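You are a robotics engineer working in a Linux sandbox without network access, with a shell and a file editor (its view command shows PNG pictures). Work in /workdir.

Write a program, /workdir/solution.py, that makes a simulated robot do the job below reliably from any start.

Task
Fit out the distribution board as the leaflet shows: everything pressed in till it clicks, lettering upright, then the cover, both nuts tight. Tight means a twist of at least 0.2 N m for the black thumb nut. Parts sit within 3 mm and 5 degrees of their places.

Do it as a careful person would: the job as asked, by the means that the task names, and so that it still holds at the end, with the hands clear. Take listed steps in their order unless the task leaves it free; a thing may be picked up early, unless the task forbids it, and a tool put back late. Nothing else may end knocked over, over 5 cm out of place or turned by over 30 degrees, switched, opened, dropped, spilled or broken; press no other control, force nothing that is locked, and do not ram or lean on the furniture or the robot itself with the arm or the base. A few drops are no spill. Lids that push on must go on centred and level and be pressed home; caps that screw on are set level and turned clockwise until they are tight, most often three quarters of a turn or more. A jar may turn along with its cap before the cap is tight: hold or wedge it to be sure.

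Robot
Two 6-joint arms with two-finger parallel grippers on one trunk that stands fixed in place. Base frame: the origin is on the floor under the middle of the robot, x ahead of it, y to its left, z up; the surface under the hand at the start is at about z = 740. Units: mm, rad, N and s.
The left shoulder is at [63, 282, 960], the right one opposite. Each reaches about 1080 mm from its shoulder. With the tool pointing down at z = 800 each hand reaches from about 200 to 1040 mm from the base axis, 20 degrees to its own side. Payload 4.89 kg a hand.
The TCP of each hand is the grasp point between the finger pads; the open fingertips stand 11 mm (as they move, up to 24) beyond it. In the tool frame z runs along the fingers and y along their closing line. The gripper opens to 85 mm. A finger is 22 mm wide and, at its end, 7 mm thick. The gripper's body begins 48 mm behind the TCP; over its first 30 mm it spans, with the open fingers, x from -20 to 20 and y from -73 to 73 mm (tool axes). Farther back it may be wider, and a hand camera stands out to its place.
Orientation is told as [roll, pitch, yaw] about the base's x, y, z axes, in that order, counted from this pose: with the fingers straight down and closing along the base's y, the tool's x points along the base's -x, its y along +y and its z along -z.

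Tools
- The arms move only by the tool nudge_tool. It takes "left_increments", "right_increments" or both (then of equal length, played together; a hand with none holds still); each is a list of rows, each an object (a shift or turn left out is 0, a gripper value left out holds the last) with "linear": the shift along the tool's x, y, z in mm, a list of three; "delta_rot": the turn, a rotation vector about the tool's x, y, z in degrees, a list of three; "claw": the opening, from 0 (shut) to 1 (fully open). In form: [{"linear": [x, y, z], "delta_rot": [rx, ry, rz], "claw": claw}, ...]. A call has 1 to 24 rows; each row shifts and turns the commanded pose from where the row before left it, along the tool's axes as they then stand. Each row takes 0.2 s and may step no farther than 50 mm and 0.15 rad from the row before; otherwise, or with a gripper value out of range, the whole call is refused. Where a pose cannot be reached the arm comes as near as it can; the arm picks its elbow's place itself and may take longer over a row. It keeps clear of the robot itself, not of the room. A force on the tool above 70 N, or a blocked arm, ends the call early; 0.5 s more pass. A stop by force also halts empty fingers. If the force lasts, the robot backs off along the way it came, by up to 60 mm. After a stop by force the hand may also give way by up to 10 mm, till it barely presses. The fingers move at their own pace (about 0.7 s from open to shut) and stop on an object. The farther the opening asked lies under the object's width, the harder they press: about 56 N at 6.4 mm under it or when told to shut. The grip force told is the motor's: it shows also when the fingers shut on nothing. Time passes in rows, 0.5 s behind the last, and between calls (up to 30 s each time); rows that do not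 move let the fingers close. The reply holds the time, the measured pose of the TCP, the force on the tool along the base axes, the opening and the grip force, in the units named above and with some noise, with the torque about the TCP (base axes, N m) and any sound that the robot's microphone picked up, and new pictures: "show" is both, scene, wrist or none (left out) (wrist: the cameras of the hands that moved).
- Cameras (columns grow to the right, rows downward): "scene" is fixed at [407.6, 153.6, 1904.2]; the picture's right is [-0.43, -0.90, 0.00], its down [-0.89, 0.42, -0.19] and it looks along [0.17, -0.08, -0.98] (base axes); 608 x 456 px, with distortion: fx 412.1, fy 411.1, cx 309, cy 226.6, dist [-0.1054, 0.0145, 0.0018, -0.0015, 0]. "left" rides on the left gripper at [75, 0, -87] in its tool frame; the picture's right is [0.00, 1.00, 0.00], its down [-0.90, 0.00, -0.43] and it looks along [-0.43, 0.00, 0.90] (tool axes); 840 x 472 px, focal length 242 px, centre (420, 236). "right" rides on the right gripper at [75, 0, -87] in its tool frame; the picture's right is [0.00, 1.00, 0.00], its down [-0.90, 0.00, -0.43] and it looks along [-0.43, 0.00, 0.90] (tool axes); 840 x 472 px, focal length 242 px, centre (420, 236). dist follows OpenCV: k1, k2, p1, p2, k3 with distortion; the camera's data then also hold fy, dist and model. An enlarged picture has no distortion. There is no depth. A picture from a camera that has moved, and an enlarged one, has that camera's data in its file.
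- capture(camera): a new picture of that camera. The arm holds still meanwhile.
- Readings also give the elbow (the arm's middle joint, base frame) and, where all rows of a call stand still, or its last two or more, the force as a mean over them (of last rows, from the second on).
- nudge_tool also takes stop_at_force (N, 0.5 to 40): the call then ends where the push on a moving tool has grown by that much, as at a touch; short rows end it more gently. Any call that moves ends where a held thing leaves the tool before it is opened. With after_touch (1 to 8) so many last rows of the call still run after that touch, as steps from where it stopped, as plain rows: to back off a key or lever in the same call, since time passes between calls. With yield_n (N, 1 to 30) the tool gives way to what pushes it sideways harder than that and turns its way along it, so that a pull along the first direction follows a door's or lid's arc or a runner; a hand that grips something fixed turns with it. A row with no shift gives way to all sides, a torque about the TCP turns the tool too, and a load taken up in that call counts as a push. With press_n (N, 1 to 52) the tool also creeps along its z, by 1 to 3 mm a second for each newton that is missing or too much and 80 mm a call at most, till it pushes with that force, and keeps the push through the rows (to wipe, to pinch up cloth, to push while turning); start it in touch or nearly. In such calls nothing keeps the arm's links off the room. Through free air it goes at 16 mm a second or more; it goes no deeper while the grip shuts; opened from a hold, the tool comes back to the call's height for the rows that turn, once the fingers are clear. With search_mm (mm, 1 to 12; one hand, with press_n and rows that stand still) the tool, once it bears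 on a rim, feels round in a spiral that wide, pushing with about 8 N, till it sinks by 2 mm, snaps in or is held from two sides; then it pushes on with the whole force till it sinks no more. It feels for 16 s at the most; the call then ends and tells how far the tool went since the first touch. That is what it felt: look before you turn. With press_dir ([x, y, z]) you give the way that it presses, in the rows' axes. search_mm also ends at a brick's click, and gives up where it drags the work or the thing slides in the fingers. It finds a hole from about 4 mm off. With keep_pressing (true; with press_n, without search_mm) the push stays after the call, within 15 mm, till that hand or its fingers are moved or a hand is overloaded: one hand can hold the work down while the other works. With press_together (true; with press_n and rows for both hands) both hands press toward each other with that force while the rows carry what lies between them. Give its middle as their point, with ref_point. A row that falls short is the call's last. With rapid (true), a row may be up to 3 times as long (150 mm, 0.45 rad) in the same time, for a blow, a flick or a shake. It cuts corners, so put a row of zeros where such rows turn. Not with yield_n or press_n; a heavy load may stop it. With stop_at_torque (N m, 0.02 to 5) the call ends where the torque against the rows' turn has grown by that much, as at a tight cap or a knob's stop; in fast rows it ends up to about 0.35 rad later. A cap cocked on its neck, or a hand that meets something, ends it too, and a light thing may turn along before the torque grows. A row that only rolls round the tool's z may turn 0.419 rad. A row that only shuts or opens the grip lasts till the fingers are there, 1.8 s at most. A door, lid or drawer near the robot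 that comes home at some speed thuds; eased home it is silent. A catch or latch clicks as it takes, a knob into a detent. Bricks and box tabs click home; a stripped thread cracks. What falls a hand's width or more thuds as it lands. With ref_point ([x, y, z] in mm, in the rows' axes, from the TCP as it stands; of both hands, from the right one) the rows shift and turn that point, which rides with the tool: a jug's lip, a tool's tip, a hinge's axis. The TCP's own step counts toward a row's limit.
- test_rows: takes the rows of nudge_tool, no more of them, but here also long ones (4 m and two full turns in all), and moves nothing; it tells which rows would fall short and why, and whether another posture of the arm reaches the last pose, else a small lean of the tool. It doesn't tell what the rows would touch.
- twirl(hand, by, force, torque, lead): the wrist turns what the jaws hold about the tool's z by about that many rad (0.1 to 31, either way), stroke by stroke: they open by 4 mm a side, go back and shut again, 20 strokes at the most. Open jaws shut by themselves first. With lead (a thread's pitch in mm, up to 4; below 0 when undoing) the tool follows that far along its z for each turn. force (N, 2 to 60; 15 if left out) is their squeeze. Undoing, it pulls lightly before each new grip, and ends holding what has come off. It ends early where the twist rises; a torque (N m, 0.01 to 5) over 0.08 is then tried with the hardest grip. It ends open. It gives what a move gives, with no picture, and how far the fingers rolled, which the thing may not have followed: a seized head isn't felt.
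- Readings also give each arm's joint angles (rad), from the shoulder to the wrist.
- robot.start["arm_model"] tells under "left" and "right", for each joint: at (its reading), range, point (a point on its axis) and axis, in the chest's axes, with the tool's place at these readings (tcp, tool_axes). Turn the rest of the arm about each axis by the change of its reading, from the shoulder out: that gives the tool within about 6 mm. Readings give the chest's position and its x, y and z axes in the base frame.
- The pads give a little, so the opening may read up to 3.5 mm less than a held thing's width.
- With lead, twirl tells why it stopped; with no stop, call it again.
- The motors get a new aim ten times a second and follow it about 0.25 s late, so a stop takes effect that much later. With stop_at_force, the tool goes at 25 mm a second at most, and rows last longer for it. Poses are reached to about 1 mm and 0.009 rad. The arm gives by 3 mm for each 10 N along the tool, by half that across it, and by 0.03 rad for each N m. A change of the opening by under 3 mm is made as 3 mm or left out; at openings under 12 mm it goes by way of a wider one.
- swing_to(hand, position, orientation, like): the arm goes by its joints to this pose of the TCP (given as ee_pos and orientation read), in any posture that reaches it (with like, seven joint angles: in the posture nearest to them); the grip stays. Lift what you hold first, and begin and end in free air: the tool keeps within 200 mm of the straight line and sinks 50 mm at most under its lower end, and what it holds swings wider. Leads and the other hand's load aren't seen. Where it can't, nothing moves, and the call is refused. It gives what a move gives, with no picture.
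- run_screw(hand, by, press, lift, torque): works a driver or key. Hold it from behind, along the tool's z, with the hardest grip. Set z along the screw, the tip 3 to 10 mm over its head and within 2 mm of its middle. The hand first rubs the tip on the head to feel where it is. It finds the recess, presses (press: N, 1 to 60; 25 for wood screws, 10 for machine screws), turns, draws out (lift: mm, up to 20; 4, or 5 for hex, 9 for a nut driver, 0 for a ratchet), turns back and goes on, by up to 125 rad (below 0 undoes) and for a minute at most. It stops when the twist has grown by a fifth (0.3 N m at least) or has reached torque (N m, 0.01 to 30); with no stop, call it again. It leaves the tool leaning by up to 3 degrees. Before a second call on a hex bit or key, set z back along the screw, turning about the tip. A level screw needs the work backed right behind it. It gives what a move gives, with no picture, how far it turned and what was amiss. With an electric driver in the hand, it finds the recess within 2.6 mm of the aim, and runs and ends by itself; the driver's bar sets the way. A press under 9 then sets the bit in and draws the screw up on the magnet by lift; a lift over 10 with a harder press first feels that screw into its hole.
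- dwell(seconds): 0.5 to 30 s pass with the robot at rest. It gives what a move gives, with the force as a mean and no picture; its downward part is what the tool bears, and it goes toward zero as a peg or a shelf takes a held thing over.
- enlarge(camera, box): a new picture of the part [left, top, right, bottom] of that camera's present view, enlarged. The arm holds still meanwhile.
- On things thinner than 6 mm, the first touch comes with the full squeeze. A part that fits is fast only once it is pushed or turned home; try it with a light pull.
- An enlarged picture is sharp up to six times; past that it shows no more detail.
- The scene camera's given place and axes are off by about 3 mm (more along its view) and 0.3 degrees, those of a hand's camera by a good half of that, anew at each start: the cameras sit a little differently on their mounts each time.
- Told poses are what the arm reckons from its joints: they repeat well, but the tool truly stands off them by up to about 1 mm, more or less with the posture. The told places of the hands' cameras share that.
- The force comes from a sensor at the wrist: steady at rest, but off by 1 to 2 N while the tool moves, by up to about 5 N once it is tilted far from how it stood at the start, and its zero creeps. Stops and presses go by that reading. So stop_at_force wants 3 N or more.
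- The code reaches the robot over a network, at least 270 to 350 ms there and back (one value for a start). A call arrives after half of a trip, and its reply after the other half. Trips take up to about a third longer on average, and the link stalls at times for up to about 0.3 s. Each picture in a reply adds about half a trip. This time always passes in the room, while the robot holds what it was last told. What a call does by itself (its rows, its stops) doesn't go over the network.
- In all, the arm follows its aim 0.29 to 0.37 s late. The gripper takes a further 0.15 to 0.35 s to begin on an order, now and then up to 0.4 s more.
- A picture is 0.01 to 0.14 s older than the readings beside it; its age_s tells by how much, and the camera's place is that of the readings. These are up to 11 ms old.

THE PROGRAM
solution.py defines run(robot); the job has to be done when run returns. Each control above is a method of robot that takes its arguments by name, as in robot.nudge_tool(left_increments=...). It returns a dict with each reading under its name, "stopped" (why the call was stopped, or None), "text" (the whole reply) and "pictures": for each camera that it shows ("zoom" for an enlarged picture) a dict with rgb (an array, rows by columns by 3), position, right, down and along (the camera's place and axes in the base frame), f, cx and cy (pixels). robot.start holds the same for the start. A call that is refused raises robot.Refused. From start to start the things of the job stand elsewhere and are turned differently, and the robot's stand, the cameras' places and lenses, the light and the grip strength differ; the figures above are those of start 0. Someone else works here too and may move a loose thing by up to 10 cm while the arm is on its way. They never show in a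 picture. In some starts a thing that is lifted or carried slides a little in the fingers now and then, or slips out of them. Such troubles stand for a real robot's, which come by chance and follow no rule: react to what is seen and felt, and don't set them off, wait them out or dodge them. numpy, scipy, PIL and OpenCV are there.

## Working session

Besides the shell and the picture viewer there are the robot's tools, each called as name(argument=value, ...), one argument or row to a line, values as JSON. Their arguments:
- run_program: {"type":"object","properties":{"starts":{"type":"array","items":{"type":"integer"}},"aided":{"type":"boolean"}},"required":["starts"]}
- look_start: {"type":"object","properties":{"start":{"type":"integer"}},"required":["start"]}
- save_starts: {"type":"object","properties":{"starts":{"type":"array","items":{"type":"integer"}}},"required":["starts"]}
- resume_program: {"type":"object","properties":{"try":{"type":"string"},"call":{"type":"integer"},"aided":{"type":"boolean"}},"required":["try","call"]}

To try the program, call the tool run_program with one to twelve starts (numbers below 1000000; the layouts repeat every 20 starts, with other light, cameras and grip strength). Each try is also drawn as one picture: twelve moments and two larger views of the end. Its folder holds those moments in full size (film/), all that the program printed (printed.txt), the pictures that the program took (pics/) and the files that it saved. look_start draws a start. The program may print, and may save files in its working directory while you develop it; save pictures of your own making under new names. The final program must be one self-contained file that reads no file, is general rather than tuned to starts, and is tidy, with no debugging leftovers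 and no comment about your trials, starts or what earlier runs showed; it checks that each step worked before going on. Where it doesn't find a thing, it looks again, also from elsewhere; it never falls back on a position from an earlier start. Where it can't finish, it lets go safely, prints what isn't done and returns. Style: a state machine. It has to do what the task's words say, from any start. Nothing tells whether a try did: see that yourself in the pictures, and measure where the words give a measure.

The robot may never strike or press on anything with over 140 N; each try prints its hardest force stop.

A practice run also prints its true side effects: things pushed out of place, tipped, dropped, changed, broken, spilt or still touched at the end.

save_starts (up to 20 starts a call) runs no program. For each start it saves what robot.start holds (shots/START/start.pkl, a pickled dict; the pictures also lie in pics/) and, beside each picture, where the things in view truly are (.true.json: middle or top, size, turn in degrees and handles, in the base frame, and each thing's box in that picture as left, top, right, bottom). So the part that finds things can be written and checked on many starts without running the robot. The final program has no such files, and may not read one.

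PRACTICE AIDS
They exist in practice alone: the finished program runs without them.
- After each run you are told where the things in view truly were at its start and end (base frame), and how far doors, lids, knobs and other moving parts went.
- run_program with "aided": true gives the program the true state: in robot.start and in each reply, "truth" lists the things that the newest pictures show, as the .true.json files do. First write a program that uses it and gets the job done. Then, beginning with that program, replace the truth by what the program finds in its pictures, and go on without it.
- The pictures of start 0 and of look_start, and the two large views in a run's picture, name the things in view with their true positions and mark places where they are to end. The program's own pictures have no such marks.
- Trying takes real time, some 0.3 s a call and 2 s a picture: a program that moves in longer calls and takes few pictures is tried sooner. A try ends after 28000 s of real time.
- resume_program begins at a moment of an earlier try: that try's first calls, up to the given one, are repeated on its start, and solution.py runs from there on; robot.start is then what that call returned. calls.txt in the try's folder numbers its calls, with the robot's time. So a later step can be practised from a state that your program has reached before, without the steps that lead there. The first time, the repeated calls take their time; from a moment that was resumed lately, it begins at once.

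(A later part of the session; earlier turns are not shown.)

```bash
cd /workdir; sed -n 385,440p runs/016_start103/log.txt | cut -c1-520; echo; echo =====; sed -n 425,500p runs/016_start105/log.txt | cut -c1-520
```

```text
   fit verify pic590 r177 q 0.85 n 310 moved [-0.32 -0.04 -1.16] rot [0.11 0.08 0.07]
   fit verify pic590 r151 q 1.00 n 317 moved [-0.53 -0.41  1.08] rot [-0.25 -0.03 -0.03]
   fit verify pic590 r151 q 1.00 n 317 moved [-0.53 -0.42 -3.89] rot [-0.23 -0.03 -0.02]
== choose [cover] t=1190 call=590 real=1354
== plan [thumb nut] t=1190 call=590 real=1354
   move thumb nut at [ 698. -223.  748.] right w25/39 tilt 0>0 twist 0.0 cost 0.2 tip [0. 0. 5.] to seat
== approach [thumb nut] t=1190 call=590 real=1356
   fit refind pic592 r15 q 0.96 n 228 moved [ 0.05 -0.32 -0.19] rot [ 0.03 -0.08  0.03]
== grasp [thumb nut] t=1197 call=592 real=1360
   gripped 25.3 44.6 [0.4 0.6 0.8]
== bring [thumb nut] t=1212 call=598 real=1372
   fit see_load pic602 r15 q 0.95 n 145 moved [-0.51 -0.17  0.26] rot [ 0.01 -0.   -0.  ]
   fit see_seat pic602 r178 q 0.73 n 357 moved [-1.   -0.21  0.14] rot [ 0.21 -0.02  0.02]
== insert [thumb nut] t=1217 call=602 real=1380
   fit see_load pic605 r15 q 0.95 n 146 moved [ 0.25  0.11 -0.  ] rot [ 0.01  0.   -0.  ]
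   fit see_seat pic605 r178 q 0.69 n 333 moved [-0.08  0.09  0.01] rot [ 0.01 -0.11 -0.02]
== thread [thumb nut] t=1228 call=609 real=1392
   > 610 right [538.8  58.1 853.9] F [1.1 0.3 0.6] M [-0.08  0.12  0.01] w 25.3 ['stopped in row 17 (right hand): touch']
   height [-0.54 -0.42 10.44] rot [-0.11  0.06  0.18] F [1.1 0.3 0.6]
   > 611 right [539.   57.3 849.2] F [0.4 0.3 2.3] M [-0.13  0.01  0.01] w 25.3 ['the right tool went since the first touch: [0.1, -0.7, -4.5]', 'stopped in row 24 (right hand): it sank and bears again, or is held from two sides; the commanded pose is now the measured one']
   height [-1.16  0.43  5.83] rot [0.44 0.21 0.07] F [0.  0.9 0.9]
== screw [thumb nut] t=1241 call=612 real=1407
   > 613 right [539.2  57.  846.5] F [0.3 0.8 0.4] M [-0.1   0.04  0.01] w 38.1 ['fingers rolled: 18.326', 'strokes: 7']
   > 614 right [539.3  57.2 844.6] F [0.8 0.6 0.5] M [-0.1   0.09  0.02] w 38.1 ['fingers rolled: 15.708', 'strokes: 6']
   > 615 right [539.3  57.1 844.5] F [ 0.3  0.9 -0.1] M [-0.11  0.04  0.01] w 38.1 ['fingers rolled: 3.473', 'strokes: 4', 'stopped: the twist at the wrist rose to the torque asked for']
== verify [thumb nut] t=1416 call=615 real=1577
   fit verify pic619 r178 q 0.78 n 394 moved [ 0.54 -0.18  0.19] rot [ 0.06 -0.38 -0.05]
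   fit verify pic619 r15 q 0.48 n 198 moved [ 0.02 -0.02 -0.17] rot [-0.13 -0.15 -1.78]
   fit verify pic619 r15 q 0.46 n 199 moved [ 0.07 -0.02 -4.46] rot [ 0.02 -0.17 -1.67]
== choose [thumb nut] t=1421 call=619 real=1584
== plan [thumb nut] t=1421 call=619 real=1584
   move thumb nut at [539.  57. 823.] left w25/39 tilt 1>0 twist 0.0 cost 0.9 tip [0. 0. 5.] to seat
== approach [thumb nut] t=1421 call=619 real=1586
   fit refind pic622 r15 q 0.97 n 222 moved [-0.3  -0.3  -0.68] rot [-0.11  0.16 -0.71]
== grasp [thumb nut] t=1432 call=622 real=1593
   gripped 25.3 44.9 [ 0.1 -1.9 -0.2]
   > 632 left [539.5  57.4 874.2] F [-0.6  0.3  0. ] M [-0.01 -0.06  0.  ] w 0.0 ['stopped in row 3 (left hand): the held thing left the tool; the commanded pose is now the measured one']
!! EXC Dropped  ['grasp:2049', 'go:1261', 'follow:1254', 'send:1247', '_note2:2343', 'note:1243']
== after_drop [thumb nut] t=1453 call=632 real=1609
   gripped 0.0 36.4 [-0.2  0.4 -0.1]
== choose [thumb nut] t=1456 call=634 real=1612
== seek [thumb nut] t=1456 call=634 real=1612
    [('thumb nut', [860, -377, 748], 1.0)] LOST []
== choose [thumb nut] t=1463 call=639 real=1628
== plan [thumb nut] t=1463 call=639 real=1628
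   move thumb nut at [539.  57. 824.] left w25/39 tilt 3>0 twist 0.0 cost 1.0 tip [0. 0. 5.] to seat
== approach [thumb nut] t=1463 call=639 real=1629
   fit refind pic641 r15 q 0.96 n 225 moved [ 0.2  -0.19 -0.59] rot [-0.41  0.03  0.1 ]
== grasp [thumb nut] t=1476 call=641 real=1638
   gripped 25.3 44.7 [ 1.9 -3.9  0.2]
   > 651 left [537.8  58.4 874.2] F [ 0.3  0.4 -0.3] M [-0.01  0.06  0.01] w 0.0 ['stopped in row 3 (left hand): the held thing left the tool; the commanded pose is now the measured one']
!! EXC Dropped  ['grasp:2049', 'go:1261', 'follow:1254', 'send:1247', '_note2:2343', 'note:1243']
== after_drop [thumb nut] t=1496 call=651 real=1654
   gripped 0.0 35.9 [ 0.1  0.2 -0.1]
== choose [thumb nut] t=1500 call=653 real=1656
== seek [thumb nut] t=1500 call=653 real=1656

=====
== grasp [thumb nut] t=1245 call=632 real=1403
   gripped 25.2 46.3 [ 0.  -0.2  0.8]
== bring [thumb nut] t=1264 call=642 real=1417
   fit see_load pic646 r15 q 0.93 n 145 moved [-0.19 -0.39 -0.62] rot [-0.01 -0.01  0.02]
   fit see_seat pic646 r178 q 0.71 n 369 moved [-0.12 -0.64  0.21] rot [-0.44  0.14 -0.17]
== insert [thumb nut] t=1268 call=646 real=1424
   fit see_load pic649 r15 q 0.92 n 148 moved [ 0.08  0.16 -0.32] rot [-0.01 -0.    0.02]
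   fit see_seat pic649 r178 q 0.71 n 334 moved [-0.    0.17  0.02] rot [-0.1   0.08  0.13]
== thread [thumb nut] t=1279 call=653 real=1436
   > 654 right [638.4  56.8 854.6] F [ 1.   0.5 -0.1] M [-0.01 -0.02 -0.01] w 25.2 ['stopped in row 20 (right hand): touch']
   height [-0.4   0.48  7.77] rot [ 0.04  0.38 -0.03] F [ 1.   0.5 -0.1]
== screw [thumb nut] t=1284 call=654 real=1441
   > 655 right [639.3  57.2 855.1] F [-0.3 -0.4  0.3] M [ 0.03 -0.06 -0.04] w 0.0 ['fingers rolled: 2.618', 'strokes: 2', 'stopped: the grip shut on nothing']
== verify [thumb nut] t=1306 call=655 real=1463
   fit verify pic659 r178 q 0.80 n 321 moved [-0.09 -0.63  1.08] rot [0.19 0.07 0.13]
   fit verify pic659 r15 q 0.17 n 202 moved [-0.   -0.   -0.51] rot [0.07 0.05 7.83]
   fit verify pic659 r15 q 0.15 n 202 moved [ 0.01 -0.02 -2.3 ] rot [ 0.07 -0.07  8.85]
== choose [thumb nut] t=1312 call=659 real=1471
== plan [thumb nut] t=1312 call=659 real=1471
   move thumb nut at [639.  57. 834.] left w25/39 tilt 1>1 twist 0.0 cost 0.1 tip [0. 0. 5.] to seat
== approach [thumb nut] t=1312 call=659 real=1472
   fit refind pic662 r15 q 0.26 n 227 moved [ 0.18 -0.08 -0.01] rot [ 0.02 -0.07 -1.68]
== choose [thumb nut] t=1323 call=662 real=1480
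== seek [thumb nut] t=1323 call=662 real=1480
    [('thumb nut', [846, 17, 748], 1.0)] LOST []
== choose [thumb nut] t=1330 call=666 real=1496
== plan [thumb nut] t=1330 call=666 real=1496
   move thumb nut at [634.  43. 824.] left w25/39 tilt 5>1 twist 0.0 cost 1.6 tip [-0.  0.  5.] to seat
== approach [thumb nut] t=1330 call=666 real=1496
   fit refind pic668 r15 q 0.91 n 223 moved [ 0.36 -0.32 -0.5 ] rot [-0.71  0.17 -0.93]
== grasp [thumb nut] t=1342 call=668 real=1505
   gripped 25.2 46.7 [-0.7  0.2  0. ]
== bring [thumb nut] t=1362 call=678 real=1518
   fit see_load pic680 r15 q 0.82 n 146 moved [-0.3  -0.24 -0.1 ] rot [-0.01 -0.02  0.01]
   fit see_seat pic680 r178 q 0.86 n 318 moved [-0.24  0.11  0.27] rot [ 0.66 -0.45 -0.1 ]
== insert [thumb nut] t=1365 call=680 real=1524
   fit see_load pic683 r15 q 0.77 n 149 moved [0.25 0.05 0.16] rot [-0.01 -0.02  0.  ]
   fit see_load pic683 r15 q 0.94 n 148 moved [ 0.88 -0.28 -0.16] rot [-2.1  -4.2   0.11]
   fit see_seat pic683 r178 q 0.79 n 336 moved [ 0.4  -0.01  0.42] rot [ 0.04 -0.    0.02]
== thread [thumb nut] t=1377 call=687 real=1540
   > 688 left [637.4  57.7 850.4] F [ 0.3 -1.1  0. ] M [ 0.06 -0.08  0.04] w 25.2 ['stopped in row 20 (left hand): touch']
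   height [-0.46  0.73  5.25] rot [ 0.2  -0.39  0.13] F [ 0.3 -1.1  0. ]
== screw [thumb nut] t=1382 call=688 real=1546
   > 689 left [637.2  57.6 847.8] F [ 0.6 -0.6 -0.1] M [0.1  0.09 0.03] w 38.3 ['fingers rolled: 18.151', 'strokes: 7']
   > 690 left [637.6  57.8 846.3] F [ 0.6 -0.5 -0.5] M [0.07 0.08 0.02] w 38.3 ['fingers rolled: 15.708', 'strokes: 6']
   > 691 left [637.8  57.5 845.9] F [ 0.6 -0.5 -0.5] M [0.08 0.08 0.02] w 38.3 ['fingers rolled: 3.927', 'strokes: 4', 'stopped: the twist at the wrist rose to the torque asked for']
== verify [thumb nut] t=1552 call=691 real=1705
   fit verify pic695 r178 q 0.79 n 443 moved [ 0.   -0.46 -0.1 ] rot [-0.08 -0.36 -0.07]
   fit verify pic695 r15 q 0.48 n 207 moved [-0.   -0.02 -0.43] rot [-0.27  0.    8.3 ]
   fit verify pic695 r15 q 0.48 n 205 moved [ 0.02 -0.07 -4.72] rot [-0.51 -0.09  5.95]
== choose [thumb nut] t=1557 call=695 real=1712
== plan [thumb nut] t=1557 call=695 real=1712
   move thumb nut at [639.  57. 825.] left w25/39 tilt 4>0 twist 0.0 cost 0.5 tip [-0.  0.  5.] to seat
== approach [thumb nut] t=1557 call=695 real=1712
   fit refind pic697 r15 q 0.95 n 220 moved [-0.33 -0.37 -0.77] rot [-0.23 -0.56 -1.46]
== grasp [thumb nut] t=1562 call=697 real=1716
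   gripped 25.2 47.2 [ 0.3  0.3 -0.2]
   > 707 left [638.4  57.6 876.6] F [ 0.  -0.1  0.3] M [ 0.01 -0.01  0.05] w 0.0 ['stopped in row 4 (left hand): the held thing left the tool; the commanded pose is now the measured one']
!! EXC Dropped  ['grasp:2049', 'go:1261', 'follow:1254', 'send:1247', '_note2:2343', 'note:1243']
== after_drop [thumb nut] t=1581 call=707 real=1731
   gripped 0.0 37.6 [ 0.3 -0.1  0.2]
== choose [thumb nut] t=1584 call=709 real=1734
== seek [thumb nut] t=1584 call=709 real=1734
    [('thumb nut', [846, 17, 748], 1.0)] LOST []
== choose [thumb nut] t=1591 call=714 real=1749
== plan [thumb nut] t=1591 call=714 real=1749
   move thumb nut at [639.  57. 823.] left w25/39 tilt 3>0 twist 0.0 cost 1.2 tip [-0.   0.   6.5] to seat
== approach [thumb nut] t=1591 call=714 real=1750
   fit refind pic716 r15 q 0.97 n 229 moved [ 0.65  0.17 -0.39] rot [ 0.05  0.23 -1.2 ]
== grasp [thumb nut] t=1606 call=716 real=1759
   gripped 25.2 46.9 [-2.  -3.6  0.7]
   > 726 left [639.3  59.8 874.4] F [ 0.3 -0.3 -0.5] M [0.04 0.03 0.02] w 0.0 ['stopped in row 4 (left hand): the held thing left the tool; the commanded pose is now the measured one']
!! EXC Dropped  ['grasp:2049', 'go:1261', 'follow:1254', 'send:1247', '_note2:2343', 'note:1243']
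== after_drop [thumb nut] t=1625 call=726 real=1774
   gripped 0.0 38.0 [ 0.5 -0.4  0. ]
== choose [thumb nut] t=1628 call=728 real=1776
```

```bash
cd /workdir; sed -n 548,580p runs/016_start109/log.txt | cut -c1-520; echo; echo =====; sed -n 1140,1230p runs/016_start100/log.txt | cut -c1-420
```

```text
   gripped 25.2 42.7 [0.7 0.1 1.9]
== bring [thumb nut] t=1592 call=813 real=1651
   fit see_load pic817 r15 q 0.96 n 148 moved [-0.03  0.32  0.08] rot [-0.02 -0.01  0.03]
   fit see_seat pic817 r178 q 0.80 n 352 moved [-0.97  0.18  0.59] rot [ 0.47  0.03 -0.05]
== insert [thumb nut] t=1596 call=817 real=1658
   fit see_load pic820 r15 q 0.95 n 147 moved [ 0.32  0.03 -0.09] rot [-0.01 -0.02  0.03]
   fit see_seat pic820 r178 q 0.75 n 339 moved [0.25 0.19 0.09] rot [0.03 0.04 0.02]
== thread [thumb nut] t=1606 call=824 real=1668
   > 825 right [638.4  57.  850.6] F [1.3 0.  2.4] M [-0.03  0.06  0.02] w 25.2 ['stopped in row 20 (right hand): touch']
   height [0.84 0.64 5.31] rot [-0.15 -0.22 -0.04] F [1.3 0.  2.4]
== screw [thumb nut] t=1611 call=825 real=1673
   > 826 right [639.   57.  847.8] F [0.8 0.3 1.1] M [-0.06  0.13  0.  ] w 38.0 ['fingers rolled: 18.326', 'strokes: 7']
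   > 827 right [638.4  56.8 845.7] F [ 0.7 -0.8 -0.2] M [0.1  0.11 0.04] w 38.0 ['fingers rolled: 15.708', 'strokes: 6']
   > 828 right [639.   57.1 844.4] F [ 0.8 -0.2  0.9] M [0.03 0.15 0.02] w 38.0 ['fingers rolled: 3.543', 'strokes: 4', 'stopped: the twist at the wrist rose to the torque asked for']
== verify [thumb nut] t=1776 call=828 real=1821
   fit verify pic832 r178 q 0.80 n 410 moved [ 0.31 -0.11  0.52] rot [ 0.03 -0.53 -0.04]
   fit verify pic832 r15 q 0.44 n 198 moved [-0.01  0.01 -0.73] rot [ 0.03 -0.17 -0.75]
   fit verify pic832 r15 q 0.45 n 200 moved [-0.05 -0.   -3.83] rot [ 0.16  0.31 10.75]
== choose [thumb nut] t=1781 call=832 real=1827
== plan [thumb nut] t=1781 call=832 real=1827
   move thumb nut at [639.  57. 823.] left w25/39 tilt 1>0 twist 0.0 cost 0.8 tip [0.  0.  6.5] to seat
== approach [thumb nut] t=1781 call=832 real=1828
   fit refind pic835 r15 q 0.98 n 220 moved [ 0.61  0.29 -0.77] rot [-0.17  0.05 -0.63]
== grasp [thumb nut] t=1792 call=835 real=1835
   gripped 25.2 43.0 [0.3 2.3 1.6]
   > 845 left [639.7  55.4 875.9] F [ 0.  -0.3  0.8] M [0.04 0.   0.02] w 0.0 ['stopped in row 3 (left hand): the held thing left the tool; the commanded pose is now the measured one']
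!! EXC Dropped  ['grasp:2049', 'go:1261', 'follow:1254', 'send:1247', '_note2:2343', 'note:1243']
== after_drop [thumb nut] t=1811 call=845 real=1850
   gripped 0.0 33.9 [ 0.1 -0.4  0.7]
== choose [thumb nut] t=1814 call=847 real=1852
== seek [thumb nut] t=1814 call=847 real=1852
    [('thumb nut', [840, -281, 748], 1.0)] LOST []
== choose [thumb nut] t=1821 call=852 real=1869

=====
   > 812 right [639.5 106.3 879.6] F [ 0.6 -0.9 -0.8] M [0.12 0.08 0.  ] w 25.1 ['stops so far: 1, the hardest at 70 N']
   fit see_load pic813 r15 q 0.94 n 147 moved [-0.08  1.29  2.16] rot [ 0.   -0.01  0.  ]
   fit see_seat pic813 r178 q 0.80 n 381 moved [-0.3  -0.57  0.8 ] rot [0.25 0.07 0.09]
== insert [thumb nut] t=1553 call=813 real=1661
   > 814 right [637.5 106.  879.1] F [ 0.  -0.4 -0.8] M [ 0.05  0.   -0.01] w 25.1 ['stops so far: 1, the hardest at 70 N']
   > 815 right [637.7 105.9 866.8] F [ 0.2 -0.2 -0.2] M [0.03 0.03 0.01] w 25.1 ['stops so far: 1, the hardest at 70 N']
   fit see_load pic816 r15 q 0.93 n 147 moved [-0.04 -0.41 -0.03] rot [-0.   -0.02  0.02]
   fit see_seat pic816 r178 q 0.80 n 349 moved [-0.02  0.07 -0.25] rot [0.01 0.05 0.03]
   > 817 right [637.8 105.9 865.5] F [ 0.1 -1.2  0. ] M [0.16 0.01 0.  ] w 25.1 ['stops so far: 1, the hardest at 70 N']
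== thread [thumb nut] t=1560 call=817 real=1669
   > 818 right [638.5 106.1 850.9] F [ 1.1  0.8 -1.5] M [-0.03  0.05  0.  ] w 25.1 ['stops so far: 1, the hardest at 70 N', 'stopped in row 19 (right hand): touch']
   height [0.46 0.37 8.9 ] rot [ 0.14 -0.13  0.  ] F [ 1.1  0.8 -1.5]
   > 819 right [638.9 106.7 846.7] F [ 1.2  0.4 -0.1] M [ 0.06 -0.03  0.  ] w 25.1 ['the right tool went since the first touch: [0.0, 0.0, 0.0]', 'stops so far: 1, the hardest at 70 N', 'stopped in row 24 (right hand): it sank and bears again, or is held from two sides; the commanded pose is now the measured one']
   > 820 right [638.9 106.7 846.7] F [ 0.  -0.5  2.2] M [ 0.05 -0.02  0.01] w 25.1 ['stops so far: 1, the hardest at 70 N']
   height [0.57 1.19 4.7 ] rot [ 0.38 -0.27 -0.46] F [ 0.  -0.5  2.2]
== screw [thumb nut] t=1573 call=820 real=1684
   > 821 right [638.9 106.5 844.3] F [ 0.1 -0.4 -0.4] M [ 0.07  0.   -0.02] w 38.1 ['stops so far: 1, the hardest at 70 N', 'fingers rolled: 18.326', 'strokes: 7']
   > 822 right [639.1 106.7 841.8] F [ 0.1 -0.1 -0.3] M [ 0.03  0.01 -0.01] w 38.1 ['stops so far: 1, the hardest at 70 N', 'fingers rolled: 15.708', 'strokes: 6']
   > 823 right [638.8 106.8 842.4] F [ 0.3 -0.6 -0.1] M [0.09 0.04 0.01] w 38.1 ['stops so far: 1, the hardest at 70 N', 'fingers rolled: 3.526', 'strokes: 4', 'stopped: the twist at the wrist rose to the torque asked for']
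== verify [thumb nut] t=1740 call=823 real=1843
   > 824 right [638.7 106.6 867.7] F [-0.1 -0.8 -1.1] M [ 0.12 -0.02  0.  ] w 38.1 ['stops so far: 1, the hardest at 70 N']
   > 825 right [638.3 106.4 917.3] F [-0.1 -0.2 -0.8] M [ 0.05 -0.02 -0.01] w 38.1 ['stops so far: 1, the hardest at 70 N']
   > 826 right [638.3 106.5 917.4] F [ 0.   0.2 -0.4] M [-0.01 -0.02 -0.01] w 85.3 ['stops so far: 1, the hardest at 70 N']
   fit verify pic827 r178 q 0.79 n 412 moved [ 0.15  0.3  -0.  ] rot [ 0.06  0.09 -0.02]
   fit verify pic827 r15 q 0.93 n 215 moved [-0.   -0.1   1.14] rot [ -1.58  -0.64 -11.23]
   fit verify pic827 r15 q 0.93 n 215 moved [-0.01 -0.13 -3.79] rot [ -1.45  -0.69 -11.29]
== choose [thumb nut] t=1745 call=827 real=1849
== plan [thumb nut] t=1745 call=827 real=1849
   move thumb nut at [ 806. -369.  748.] right w25/39 tilt 0>0 twist 0.0 cost 0.1 tip [0. 0. 5.] to seat
== approach [thumb nut] t=1745 call=827 real=1850
   > 828 right [ 805.4 -369.3  859.2] F [-0.3  0.2 -0.1] M [-0.03 -0.06  0.  ] w 85.3 ['stops so far: 1, the hardest at 70 N']
   fit refind pic829 r15 q 0.97 n 210 moved [ 0.31 -0.06 -0.59] rot [-0.05 -0.12  1.33]
== grasp [thumb nut] t=1751 call=829 real=1854
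   > 830 right [ 805.2 -369.   859. ] F [-0.1  0.4  0.3] M [-0.05 -0.01  0.01] w 39.2 ['stops so far: 1, the hardest at 70 N']
   > 831 right [ 806.2 -369.6  804. ] F [ 0.2  0.  -0.3] M [0.   0.02 0.  ] w 39.2 ['stops so far: 1, the hardest at 70 N']
   > 832 right [ 806.5 -368.7  803.9] F [ 0.1  0.1 -0.4] M [-0.02  0.    0.02] w 39.2 ['stops so far: 1, the hardest at 70 N']
   > 833 right [ 805.9 -367.9  803. ] F [ 0.1 -0.8  0. ] M [0.13 0.01 0.01] w 39.2 ['stops so far: 1, the hardest at 70 N']
   > 834 right [ 806.5 -368.7  804.3] F [-0.4 -0.5 -0.1] M [ 0.07 -0.07  0.  ] w 39.2 ['stops so far: 1, the hardest at 70 N']
   > 835 right [ 805.7 -369.4  803.1] F [ 1.  -0.3 -0.2] M [0.05 0.14 0.01] w 39.2 ['stops so far: 1, the hardest at 70 N']
   > 836 right [ 805.8 -367.7  768. ] F [ 0.6 -0.8  0.1] M [0.13 0.08 0.01] w 39.2 ['stops so far: 1, the hardest at 70 N']
   > 837 right [ 805.8 -367.8  768.1] F [ 0.5 -0.8  0. ] M [0.13 0.07 0.01] w 25.1 ['stops so far: 1, the hardest at 70 N']
   gripped 25.1 46.9 [ 0.5 -0.8  0. ]
   > 838 right [ 806.  -367.9  782.9] F [ 0.1 -0.4 -0.6] M [ 0.06  0.01 -0.01] w 25.1 ['stops so far: 1, the hardest at 70 N']
   > 839 right [ 806.2 -368.   828.1] F [ 0.  -0.2 -1.2] M [ 0.02 -0.01  0.01] w 25.1 ['stops so far: 1, the hardest at 70 N']
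== bring [thumb nut] t=1769 call=839 real=1867
   > 840 right [637.3 -87.  880.2] F [ 1.  -0.6 -0.6] M [0.11 0.14 0.01] w 25.1 ['stops so far: 1, the hardest at 70 N']
   fit see_load pic841 r15 q 0.98 n 149 moved [-0.16 -0.28  0.07] rot [0.02 0.01 0.01]
   fit see_seat pic841 r178 q 0.84 n 343 moved [ 0.01 -0.07  0.53] rot [ 0.08  0.16 -0.01]
== insert [thumb nut] t=1772 call=841 real=1872
   > 842 right [638.  -87.9 880.2] F [ 0.5 -0.5 -0.5] M [0.08 0.08 0.01] w 25.1 ['stops so far: 1, the hardest at 70 N']
   > 843 right [637.9 -88.4 867.7] F [ 0.2 -0.2  0.4] M [0.04 0.02 0.01] w 25.1 ['stops so far: 1, the hardest at 70 N']
   fit see_load pic844 r15 q 0.98 n 147 moved [ 0.54 -0.14  0.  ] rot [0.02 0.02 0.02]
   fit see_seat pic844 r178 q 0.82 n 337 moved [-0.04 -0.1   0.  ] rot [ 0.   -0.01  0.02]
   > 845 right [637.9 -88.4 867.7] F [ 0.  -0.6 -0.2] M [ 0.09 -0.01  0.02] w 25.1 ['stops so far: 1, the hardest at 70 N']
   > 846 right [637.9 -88.5 867.6] F [-0.1 -0.4  0. ] M [ 0.07 -0.01  0.02] w 25.1 ['stops so far: 1, the hardest at 70 N']
   > 847 right [637.8 -88.5 867.7] F [ 0.2 -0.9 -0.1] M [0.13 0.02 0.02] w 25.1 ['stops so far: 1, the hardest at 70 N']
   > 848 right [638.4 -87.6 867.8] F [ 0.4 -0.4  0.2] M [0.07 0.06 0.02] w 25.1 ['stops so far: 1, the hardest at 70 N']
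== thread [thumb nut] t=1782 call=848 real=1883
   > 849 right [638.8 -87.5 849.6] F [ 0.3 -1.   0.9] M [0.17 0.01 0.01] w 25.1 ['stops so far: 1, the hardest at 70 N', 'stopped in row 20 (right hand): touch']
   height [-0.19 -1.01  5.87] rot [ 0.01 -0.15 -0.29] F [ 0.3 -1.   0.9]
== screw [thumb nut] t=1787 call=849 real=1887
   > 850 right [638.7 -87.  847. ] F [ 0.3 -0.3 -0.3] M [0.04 0.04 0.01] w 38.1 ['stops so far: 1, the hardest at 70 N', 'fingers rolled: 18.5', 'strokes: 7']
   > 851 right [638.6 -87.8 845.8] F [0.8 0.1 0.2] M [-0.01  0.13  0.01] w 38.1 ['stops so far: 1, the hardest at 70 N', 'fingers rolled: 15.708', 'strokes: 6']
   > 852 right [639.6 -87.2 845.3] F [ 0.1 -0.4 -0.9] M [0.06 0.02 0.  ] w 38.1 ['stops so far: 1, the hardest at 70 N', 'fingers rolled: 3.526', 'strokes: 4', 'stopped: the twist at the wrist rose to the torque asked for']
== verify [thumb nut] t=1953 call=852 real=2034
   > 853 right [639.3 -87.  870.6] F [ 0.2 -0.7 -0.8] M [0.1  0.02 0.  ] w 38.1 ['stops so far: 1, the hardest at 70 N']
   > 854 right [639.5 -86.5 921.1] F [-0.1 -1.  -0.8] M [ 0.14 -0.02  0.  ] w 38.1 ['stops so far: 1, the hardest at 70 N']
   > 855 right [639.6 -86.4 921.1] F [ 0.2 -0.6 -0.7] M [ 0.09  0.01 -0.01] w 85.3 ['stops so far: 1, the hardest at 70 N']
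   fit verify pic856 r178 q 0.79 n 317 moved [ 0.29  0.07 -0.55] rot [-0.02  0.13 -0.  ]
   fit verify pic856 r15 q 0.81 n 202 moved [0.02 0.14 2.06] rot [2.96 0.87 7.79]
   fit verify pic856 r15 q 0.80 n 202 moved [ 0.02  0.19 -2.87] rot [  2.6    1.68 -22.01]
== choose [thumb nut] t=1959 call=856 real=2040
== finish [thumb nut] t=1959 call=856 real=2040
   > 857 right [ 449.6 -499.9 1080. ] F [ 0.8  0.3 -0.6] M [-0.06  0.13  0.  ] w 85.3 ['stops so far: 1, the hardest at 70 N']
   peak MB 372
The board is fitted out.
```

```bash
cd /workdir; cat dev/mont.py; python3 - <<'E'
import cv2,numpy as np
ims=[cv2.imread(f'runs/016_start{s}/fit{n:04d}.jpg') for s,n in ((103,619),(105,695),(109,832),(100,827),(105,659),(105,662))]
ims=[cv2.resize(i,(840,472)) for i in ims]
cv2.imwrite('dev/m.png',np.vstack([np.hstack(ims[i:i+2]) for i in (0,2,4)]))
E
grep -n "stops so far" runs/016_start100/log.txt | head -2 | cut -c1-500
```

```text
import sys,cv2,numpy as np,glob
# usage: mont.py out run cols id...
out,run,cols=sys.argv[1],sys.argv[2],int(sys.argv[3])
d=glob.glob(f'/workdir/runs/{run}*')[0]
ims=[]
for i in sys.argv[4:]:
    if i.startswith('p'): f=sorted(glob.glob(f'{d}/pics/{int(i[1:]):03d}_*.png'))[0]
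    elif i.startswith('f'): f=sorted(glob.glob(f'{d}/film/*'))[int(i[1:])]
    else: f=f'{d}/fit{int(i):04d}.jpg'
    im=cv2.imread(f); w=min(1680//cols,im.shape[1]*2); im=cv2.resize(im,(w,int(w*472/840)),interpolation=cv2.INTER_AREA)
    cv2.putText(im,i,(5,20),0,0.7,(0,255,255),2); ims.append(im)
while len(ims)%cols: ims.append(ims[0]*0)
cv2.imwrite(f'/workdir/pics/{out}.jpg',np.vstack([np.hstack(ims[i:i+cols]) for i in range(0,len(ims),cols)]),[1,90])
39:   > 73 left [497.6 513.6 763.6] F [-0.7 -0.9  2.8] M [ 0.   -0.03  0.01] w 0.0 ['stops so far: 1, the hardest at 70 N', 'stopped in row 1 (left hand): the force on the tool passed its limit at 70 N (the readings are from after the stop); the commanded pose is now the measured one']
41:   > 74 left [497.4 513.7 763.7] F [-0.7 -0.7 -0.1] M [ 0.09 -0.1   0.01] w 84.8 ['stops so far: 1, the hardest at 70 N']
```

View /workdir/dev/m.png

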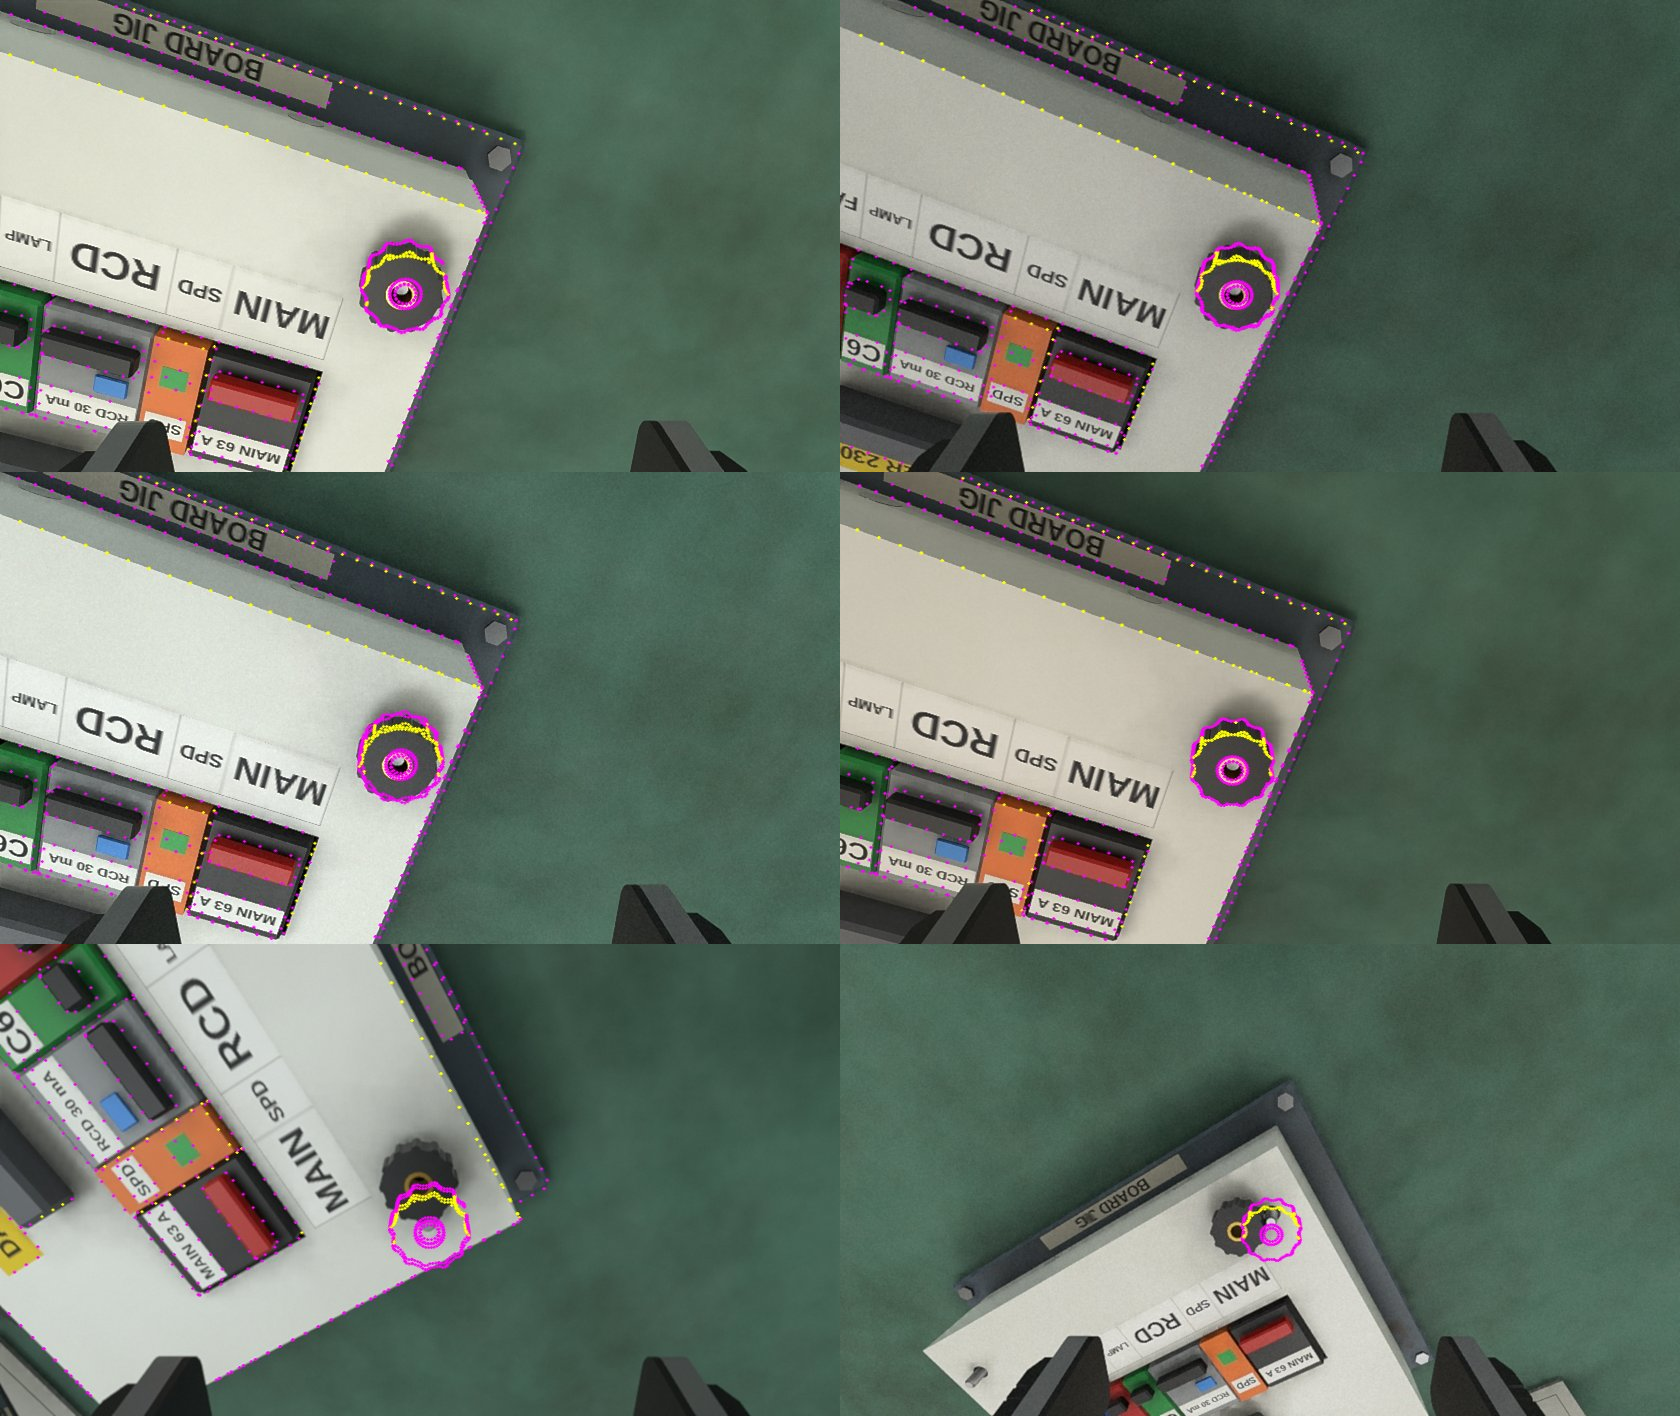

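```bash
cd /workdir; sed -n 26,46p runs/016_start100/log.txt | cut -c1-330; cat dev/off.py; grep -n "def refit" -A22 src/35_find.py; grep -n "NUT" src/25_parts.py src/55_leaflet.py src/50_plan.py; grep -h "hardest" runs/01[0-6]*/log.txt | grep "passed its limit" | cut -c1-200; ls runs | wc -l
```

```text
   > 57 left [508.  451.7 810.1] F [ 1.9 -1.  -0.3] M [0.09 0.27 0.11] w 1.6 ['stopped in row 11 (left hand): the held thing left the tool; the commanded pose is now the measured one']
!! EXC Dropped  ['set_down:2078', 'travel:1825', 'go:1261', 'follow:1254', 'send:1247', '_note2:2343', 'note:1243']
== after_drop [neutral bar] t=133 call=57 real=457
   gripped 0.0 37.3 [ 1.9 -0.8 -0.9]
== choose [neutral bar] t=136 call=59 real=459
== seek [neutral bar] t=136 call=59 real=459
    [('neutral bar', [494, 511, 748], -0.0)] LOST []
== choose [neutral bar] t=143 call=64 real=468
== plan [neutral bar] t=143 call=64 real=468
   move neutral bar at [494. 511. 748.] left w70/84 tilt 0>0 twist 0 cost 13.6 tip [ 0.  -5.   9.5] to [512. 468.]
== approach [neutral bar] t=143 call=64 real=471
   fit refind pic66 r38 q 0.84 n 264 moved [-0.26  0.13  0.23] rot [ 0.    0.03 -0.02]
== grasp [neutral bar] t=150 call=66 real=475
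   > 73 left [497.6 513.6 763.6] F [-0.7 -0.9  2.8] M [ 0.   -0.03  0.01] w 0.0 ['stops so far: 1, the hardest at 70 N', 'stopped in row 1 (left hand): the force on the tool passed its limit at 70 N (the readings are from after the stop); the commanded pose is now the measured one']
   gripped 0.0 38.1 [-0.7 -0.9  2.8]
   > 74 left [497.4 513.7 763.7] F [-0.7 -0.7 -0.1] M [ 0.09 -0.1   0.01] w 84.8 ['stops so far: 1, the hardest at 70 N']
!! EXC Blocked  ['grasp:2045']
== back_off [neutral bar] t=166 call=74 real=485
   > 75 left [497.3 513.6 834.1] F [-0.3 -0.5 -0.7] M [ 0.05 -0.05 -0.02] w 84.8 ['stops so far: 1, the hardest at 70 N']
== choose [neutral bar] t=168 call=75 real=486
== seek [neutral bar] t=168 call=75 real=486
# offline access to a run's job state
from devlib import *
import builtins
loadsrc(globals(),99)
_src=open('/workdir/dev/hooks.py').read()
_KINDS={k.name:k for k in BIG_THINGS+PARTS+DARK_PARTS};_calls=[0];_J=[None]
exec(_src[_src.index('def restore'):])
_r=open('/workdir/dev/rv.py').read(); exec(_r[_r.index('def rundir'):])
def show(T): return f"{T[:3,3].round(2)} rot {np.degrees(rotvec(T[:3,:3])).round(2)}"
358:def refit(kind, T, *how):
359-    """The best fit from T and from the guises that are easily taken for it."""
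360-    return max((fit(kind.shape, V, *how) for V in kind.variants(T, kind.guises)), key=Fit.support)
361-
362-
363-def blocks_of(things):
364-    return sum((shape.blocks.at(T) for shape, T in things), Blocks())
365-
366-
367-def bounds_of(things):
368-    return sum((block(shape.points).at(T) for shape, T in things), Blocks())
369-
370-
371-def settle(kind, T, evidence, known, prior):
372-    """Fits a rough pose to the edges in all views, and judges it in each view by itself."""
373-    views = [e.view for e in in_sight(evidence, kind.shape, T)]
374-    windows = (16, 8, 4, 2) if kind.shape.radius > 100 else (3.5, 2) if prior is RESTING else (5, 3.5, 2, 1.2)
375-    T = best_variant(kind, refit(kind, T, views, prior, windows, known).T, evidence)
376-    singles = [fit(kind.shape, T, [view], slack(1.2, 0.3), (2,), known) for view in views]
377-    count = sum(single.count for single in singles)
378-    return Fit(T, sum(single.quality * single.count for single in singles) / max(count, 1), count)
379-
380-
src/25_parts.py:189:NUT = Kind("thumb nut", nut_shape(), tuple(grip(Y, 7, 12.7, (4, 16)).at(pose(R=turn(Z, a))) for a in range(0, 180, 30)),
src/55_leaflet.py:48:            *(Step(NUT, pose((x, y, 75)), bears=8.3) for x, y in STUDS)]
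src/50_plan.py:203:            usable = np.nonzero((on_axis & (tilt < 1) if self.kind is NUT else tilt < 35) & (grasps.cost < 4))[0]
   > 73 left [497.6 513.6 763.6] F [-0.7 -0.9  2.8] M [ 0.   -0.03  0.01] w 0.0 ['stops so far: 1, the hardest at 70 N', 'stopped in row 1 (left hand): the force on the tool passed its limit at 70 N (
91
```

```bash
cd /workdir; cat src/30_view.py src/55_leaflet.py; grep -n "def nut\|def thumb" -A16 src/25_parts.py
```

```text
# ------------------------------------------------------------------ pictures

class View:
    """A picture with its camera. hidden lists (shape, pose) of things that may stand in the way."""

    def __init__(self, picture, camera, hidden=()):
        self.rgb = picture["rgb"]
        self.camera, self.eye = camera, camera[:3, 3]
        self.f, self.middle = picture["f"], np.array([picture["cx"], picture["cy"]]) - 0.5
        self.size = np.array(self.rgb.shape[1::-1])
        self.hidden = list(hidden)
        self.blurs = {}

    def project(self, points):
        local = (points - self.eye) @ self.camera[:3, :3]
        return self.middle + self.f * local[..., :2] / np.maximum(local[..., 2:], 1.0)

    def rays(self, pixels):
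        local = np.column_stack([(pixels - self.middle) / self.f, np.ones(len(pixels))])
        return unit(local @ self.camera[:3, :3].T)

    def holds(self, pixels, margin=0):
        return ((pixels >= margin) & (pixels <= self.size - 1 - margin)).all(-1)

    def scale(self, point):
        """Pixels a millimetre at this point."""
        return self.f / max((point - self.eye) @ self.camera[:3, 2], 1.0)

    def sample(self, pixels, sigma):
        """The colours at these pixels, blurred by sigma."""
        if sigma not in self.blurs:
            self.blurs[sigma] = cv2.GaussianBlur(self.rgb.astype(np.uint16) * 256, (0, 0), sigma)
        flat = pixels.reshape(len(pixels), -1, 2).astype(np.float32)
        colours = cv2.remap(self.blurs[sigma], flat, None, cv2.INTER_LINEAR, borderMode=cv2.BORDER_REPLICATE)
        return colours.reshape(*pixels.shape[:-1], 3) / np.float32(256)

    def cast(self, things, pixels):
        rays = self.rays(pixels)
        reach, colour, normal = np.full(len(rays), np.inf), np.full(len(rays), NOTHING), np.zeros((len(rays), 3))
        for shape, T in things:
            r, c, n = shape.cast(T, self.eye, rays)
            first = r < reach
            reach[first], colour[first], normal[first] = r[first], c[first], n[first]
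        return reach, colour, normal


def camera_of(picture):
    axes = np.column_stack([picture["right"], picture["down"], picture["along"]])
    return pose(picture["position"], Rotation.from_matrix(axes).as_matrix())


@dataclass
class Outline:
    """The points of a shape's edges that one view should show."""
    view: View
    index: np.ndarray
    points: np.ndarray
    dirs: np.ndarray
    strong: np.ndarray
    sides: np.ndarray

    def place(self, T):
        """The points in the room, in the picture, and the edges' normals in the picture."""
        points = carry(T, self.points)
        pixels = self.view.project(points)
        along = unit(self.view.project(points + 0.1 * self.dirs @ T[:3, :3].T) - pixels)
        return points, pixels, along[:, ::-1] * (1, -1)


def outline(view, shape, T, others=()):
    index = np.nonzero(view.holds(view.project(carry(T, shape.edges[0])), 4))[0]
    found = Outline(view, index, shape.edges[0][index], shape.edges[1][index], None, None)
    points, pixels, normals = found.place(T)
    reach = np.linalg.norm(points - view.eye, axis=1)
    pixel = 1 / view.scale(carry(T, shape.centre))
    aside = normals * max(0.4, 0.15 / pixel)
    (r0, c0, n0), (r1, c1, n1) = (view.cast([(shape, T)], pixels + s * aside) for s in (-1, 1))
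    margin = 1.0 + 2 * pixel
    nearest = np.minimum(r0, r1)
    step = np.maximum(r0, r1) > nearest + margin + 1.0
    strong = c0 != c1
    keep = (np.abs(nearest - reach) < margin) & (strong | step | ((n0 * n1).sum(1) < 0.5))
    keep &= np.linalg.norm(np.cross(found.dirs @ T[:3, :3].T, unit(points - view.eye)), axis=1) > 0.25
    blockers = view.hidden + list(others)
    for side in (-1, 1):
        if blockers and keep.any():
            keep[keep] = view.cast(blockers, (pixels + side * 2.5 * normals)[keep])[0] > reach[keep] - 1.0
    return Outline(view, index[keep], found.points[keep], found.dirs[keep], strong[keep],
                   np.column_stack([c0, c1])[keep])


def find_edges(line, T, window):
    """Searches window mm to both sides of each point: the offsets (px) of the edges and their weights."""
    view = line.view
    points, pixels, normals = line.place(T)
    reach = max(window * view.scale(points.mean(0)), 2.0)
    pace = max(0.5, reach / 10)
    steps = np.arange(-np.ceil(reach / pace) - 2, np.ceil(reach / pace) + 3) * pace
    sigma = 0.8 if pace < 1.2 else 1.5 if pace < 2.5 else 3.0
    probes = pixels[:, None] + steps[None, :, None] * normals[:, None]
    along = normals[:, None, ::-1] * (1, -1) * 2 * sigma
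    profile = sum(view.sample(probes + k * along, sigma) for k in (-1, 0, 1)) / 3
    slope = np.linalg.norm(profile[:, 2:] - profile[:, :-2], axis=2) / (2 * pace) * max(sigma, pace)
    steps = steps[1:-1]
    peak = (slope[:, 1:-1] >= slope[:, :-2]) & (slope[:, 1:-1] > slope[:, 2:])
    merit = np.sqrt(slope[:, 1:-1]) * np.exp(-0.5 * (steps[1:-1] / reach) ** 2) * peak
    best, rows = merit.argmax(1) + 1, np.arange(len(pixels))
    a, b, c = slope[rows, best - 1], slope[rows, best], slope[rows, best + 1]
    offset = steps[best] + pace * np.clip(0.5 * (a - c) / np.minimum(a - 2 * b + c, -1e-6), -0.5, 0.5)
    weight = np.clip((b - 2.0) / 6.0, 0, 1) * peak.any(1) * np.where(line.strong, 1.0, 0.5)
    return offset, weight


def edge_slopes(view, points, normals, pivot):
    """How the edge points move across their edges (px) with a shift and a turn about pivot."""
    R = view.camera[:3, :3]
    local = (points - view.eye) @ R
    depth = local[:, 2:]
    across = np.column_stack([normals, -(normals * local[:, :2] / depth).sum(1)]) * view.f / depth @ R.T
    return np.hstack([across, np.cross(points - pivot, across)])


def slack(shift, degrees, R=np.eye(3)):
    """How firmly a pose is known: spreads of the shifts and turns along the axes R, as an information matrix."""
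    spread = np.concatenate([np.broadcast_to(shift, 3), np.radians(np.broadcast_to(degrees, 3))])
    axes = np.kron(np.eye(2), R)
    return axes @ np.diag(spread ** -2.0) @ axes.T


@dataclass
class Fit:
    T: np.ndarray
    quality: float
    count: int

    def support(self):
        """The quality, less what a few edge points could show by chance."""
        return self.quality - 1.5 / np.sqrt(self.count + 1)


def fit(shape, T, views, prior, windows=(3.0, 1.5, 0.8), others=()):
    """Moves the pose T until the shape's edges lie on those in the views."""
    pivot, moved = carry(T, shape.centre), np.zeros(6)
    for window in windows:
        lines = [line for line in (outline(v, shape, T, others) for v in views) if len(line.points) > 5]
        if not lines:
            return Fit(T, 0.0, 0)
        for _ in range(2):
            rows = []
            for line in lines:
                offset, weight = find_edges(line, T, window)
                points, _, normals = line.place(T)
                noise = np.hypot(0.35, 0.25 * window * line.view.scale(pivot))
                rows.append(np.column_stack([edge_slopes(line.view, points, normals, pivot + moved[:3]) / noise,
                                             offset / noise, weight]))
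            rows = np.vstack(rows)
            J, offset, weight = rows[:, :6], rows[:, 6], rows[:, 7]
            step = np.zeros(6)
            for width in (3.0, 2.0, 1.5, 1.0, 1.0):
                w = 0.25 * weight / (1 + ((offset - J @ step) / width) ** 2) ** 2
                step = np.linalg.solve(J.T * w @ J + prior, J.T @ (w * offset) - prior @ moved)
            T = nudged(T, step, pivot + moved[:3])
            moved += step
    good = total = 0
    for line in lines:
        offset, weight = find_edges(line, T, 1.0)
        near = np.abs(offset) < np.hypot(0.8, 0.4 * line.view.scale(pivot))
        good += (np.where(line.strong, 1.0, 0.3) * near * (weight > 0.15)).sum()
        total += np.where(line.strong, 1.0, 0.3).sum()
    return Fit(T, good / total, int(total))


# ----------------------------------------------------------------- the steps

@dataclass(eq=False)
class Step:
    """One part to fit: its seat in the board's frame, the point of it on which fingertips can push it home,
    and how far above its seat it may begin to bear."""
    kind: Kind
    seat: np.ndarray
    push_at: tuple = None
    bears: float = 3.0


RAIL = 14.5
BREAKER_SLOTS = (18, 36, 54, 72)
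PLAN_PANEL = corners((55, 146), (8, 82), [0])
PLAN_STRIPS = np.array([(x, 45.7, 0) for x in (105.9, 111.6, 117.3, 123.0)])
PLAN_PAPER = np.array([(x, 21.0, 0) for x in range(82, 120, 3)])
INKS = {GREEN: (-1, 1.4, -0.4), RED: (1.4, -0.8, -0.6), BLUE: (-0.9, -0.3, 1.2), YELLOW: (0.8, 0.6, -1.4)}


def read_breaker_order(view, sheet):
    """The breakers' colours from left to right in the leaflet's plan view, or None if they don't show plainly."""
    def colours(points):
        return np.log(view.sample(view.project(carry(sheet, points)), 1.5) + 8)

    paper, readings = np.median(colours(PLAN_PAPER), axis=0), []
    for shift, order in itertools.product(np.arange(-2, 2.1, 0.5), itertools.permutations(INKS)):
        inks = np.mean([colours(PLAN_STRIPS + (shift, up, 0)) for up in (-1, 0, 1)], axis=0) - paper
        inks -= inks.mean(1, keepdims=True)
        likeness = (unit(inks) * unit([INKS[colour] for colour in order])).sum(1)
        readings.append(((likeness * np.minimum(1, np.linalg.norm(inks, axis=1) / 0.25)).min(), order))
    score, order = max(readings)
    return order if score > 0.5 else None


def leaflet_steps(breaker_order):
    nose = (0, 6, 66)
    return [Step(NEUTRAL_BAR, pose((-45, 68, 13)), (0, 0, 26)),
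            Step(EARTH_BAR, pose((45, 68, 13)), (0, 0, 26)),
            Step(SURGE_BASE, pose((-36, 0, RAIL)), (0, 0, 22)),
            Step(MAIN_SWITCH, pose((-63, 0, RAIL)), nose),
            Step(CARTRIDGE, pose((-36, 0, RAIL + 22)), (3, 0, 44), 15.5),
            Step(TRIP, pose((-9, 0, RAIL)), nose),
            *(Step(BREAKERS[colour], pose((x, 0, RAIL)), nose) for colour, x in zip(breaker_order, BREAKER_SLOTS)),
            Step(BUSBAR, pose((36, -33.75, 49.5)), (0, -1.5, 20)),
            Step(COVER, pose((0, 0, 28))),
            *(Step(NUT, pose((x, y, 75)), bears=8.3) for x, y in STUDS)]
66:def nut_shape():
67-    """A ribbed drum on a collar, with a brass ring at each end."""
68-    ribs = np.array(corners(13, 0.55, (4.15, 15.55)) + corners(11.8, 2, (4.15, 15.55)))
69-    solids = [drum(0, 0, (4.15, 16), 11.95, BLACK, 24), drum(0, 0, (0, 4.15), 9.15, BLACK)]
70-    solids += [Solid(ribs @ turn(Z, a), BLACK) for a in range(15, 180, 30)]
71-    for z, normal in ((0, -Z), (16, Z)):
72-        solids += [printed(ring(0, 0, z, 4.77), normal, METAL),
73-                   printed(ring(0, 0, z, 3.23) + 0.05 * normal, normal, BLACK)]
74-    return Shape(solids)
75-
76-
77-def board_shape():
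78-    solids = [box(133, 109, (0, 8), SLATE), box(115, 93, (8, 12), WHITE), patch(55, (-108, -97.8), 8, WHITE)]
79-    solids += walls(115, 93, (8, 28), 3.5) + walls(111.3, 89.7, (27, 31), 2.3)
80-    for s, colour, (x, y) in zip((-1, 1), (BLUE, GREEN), STUDS):
81-        solids += [box(sorted((s * 81.5, s * 89)), 20, (12, 36), BLACK),
82-                   box(81.5, sorted((s * 12.5, s * 17.5)), (18.5, 19.5), METAL),
```

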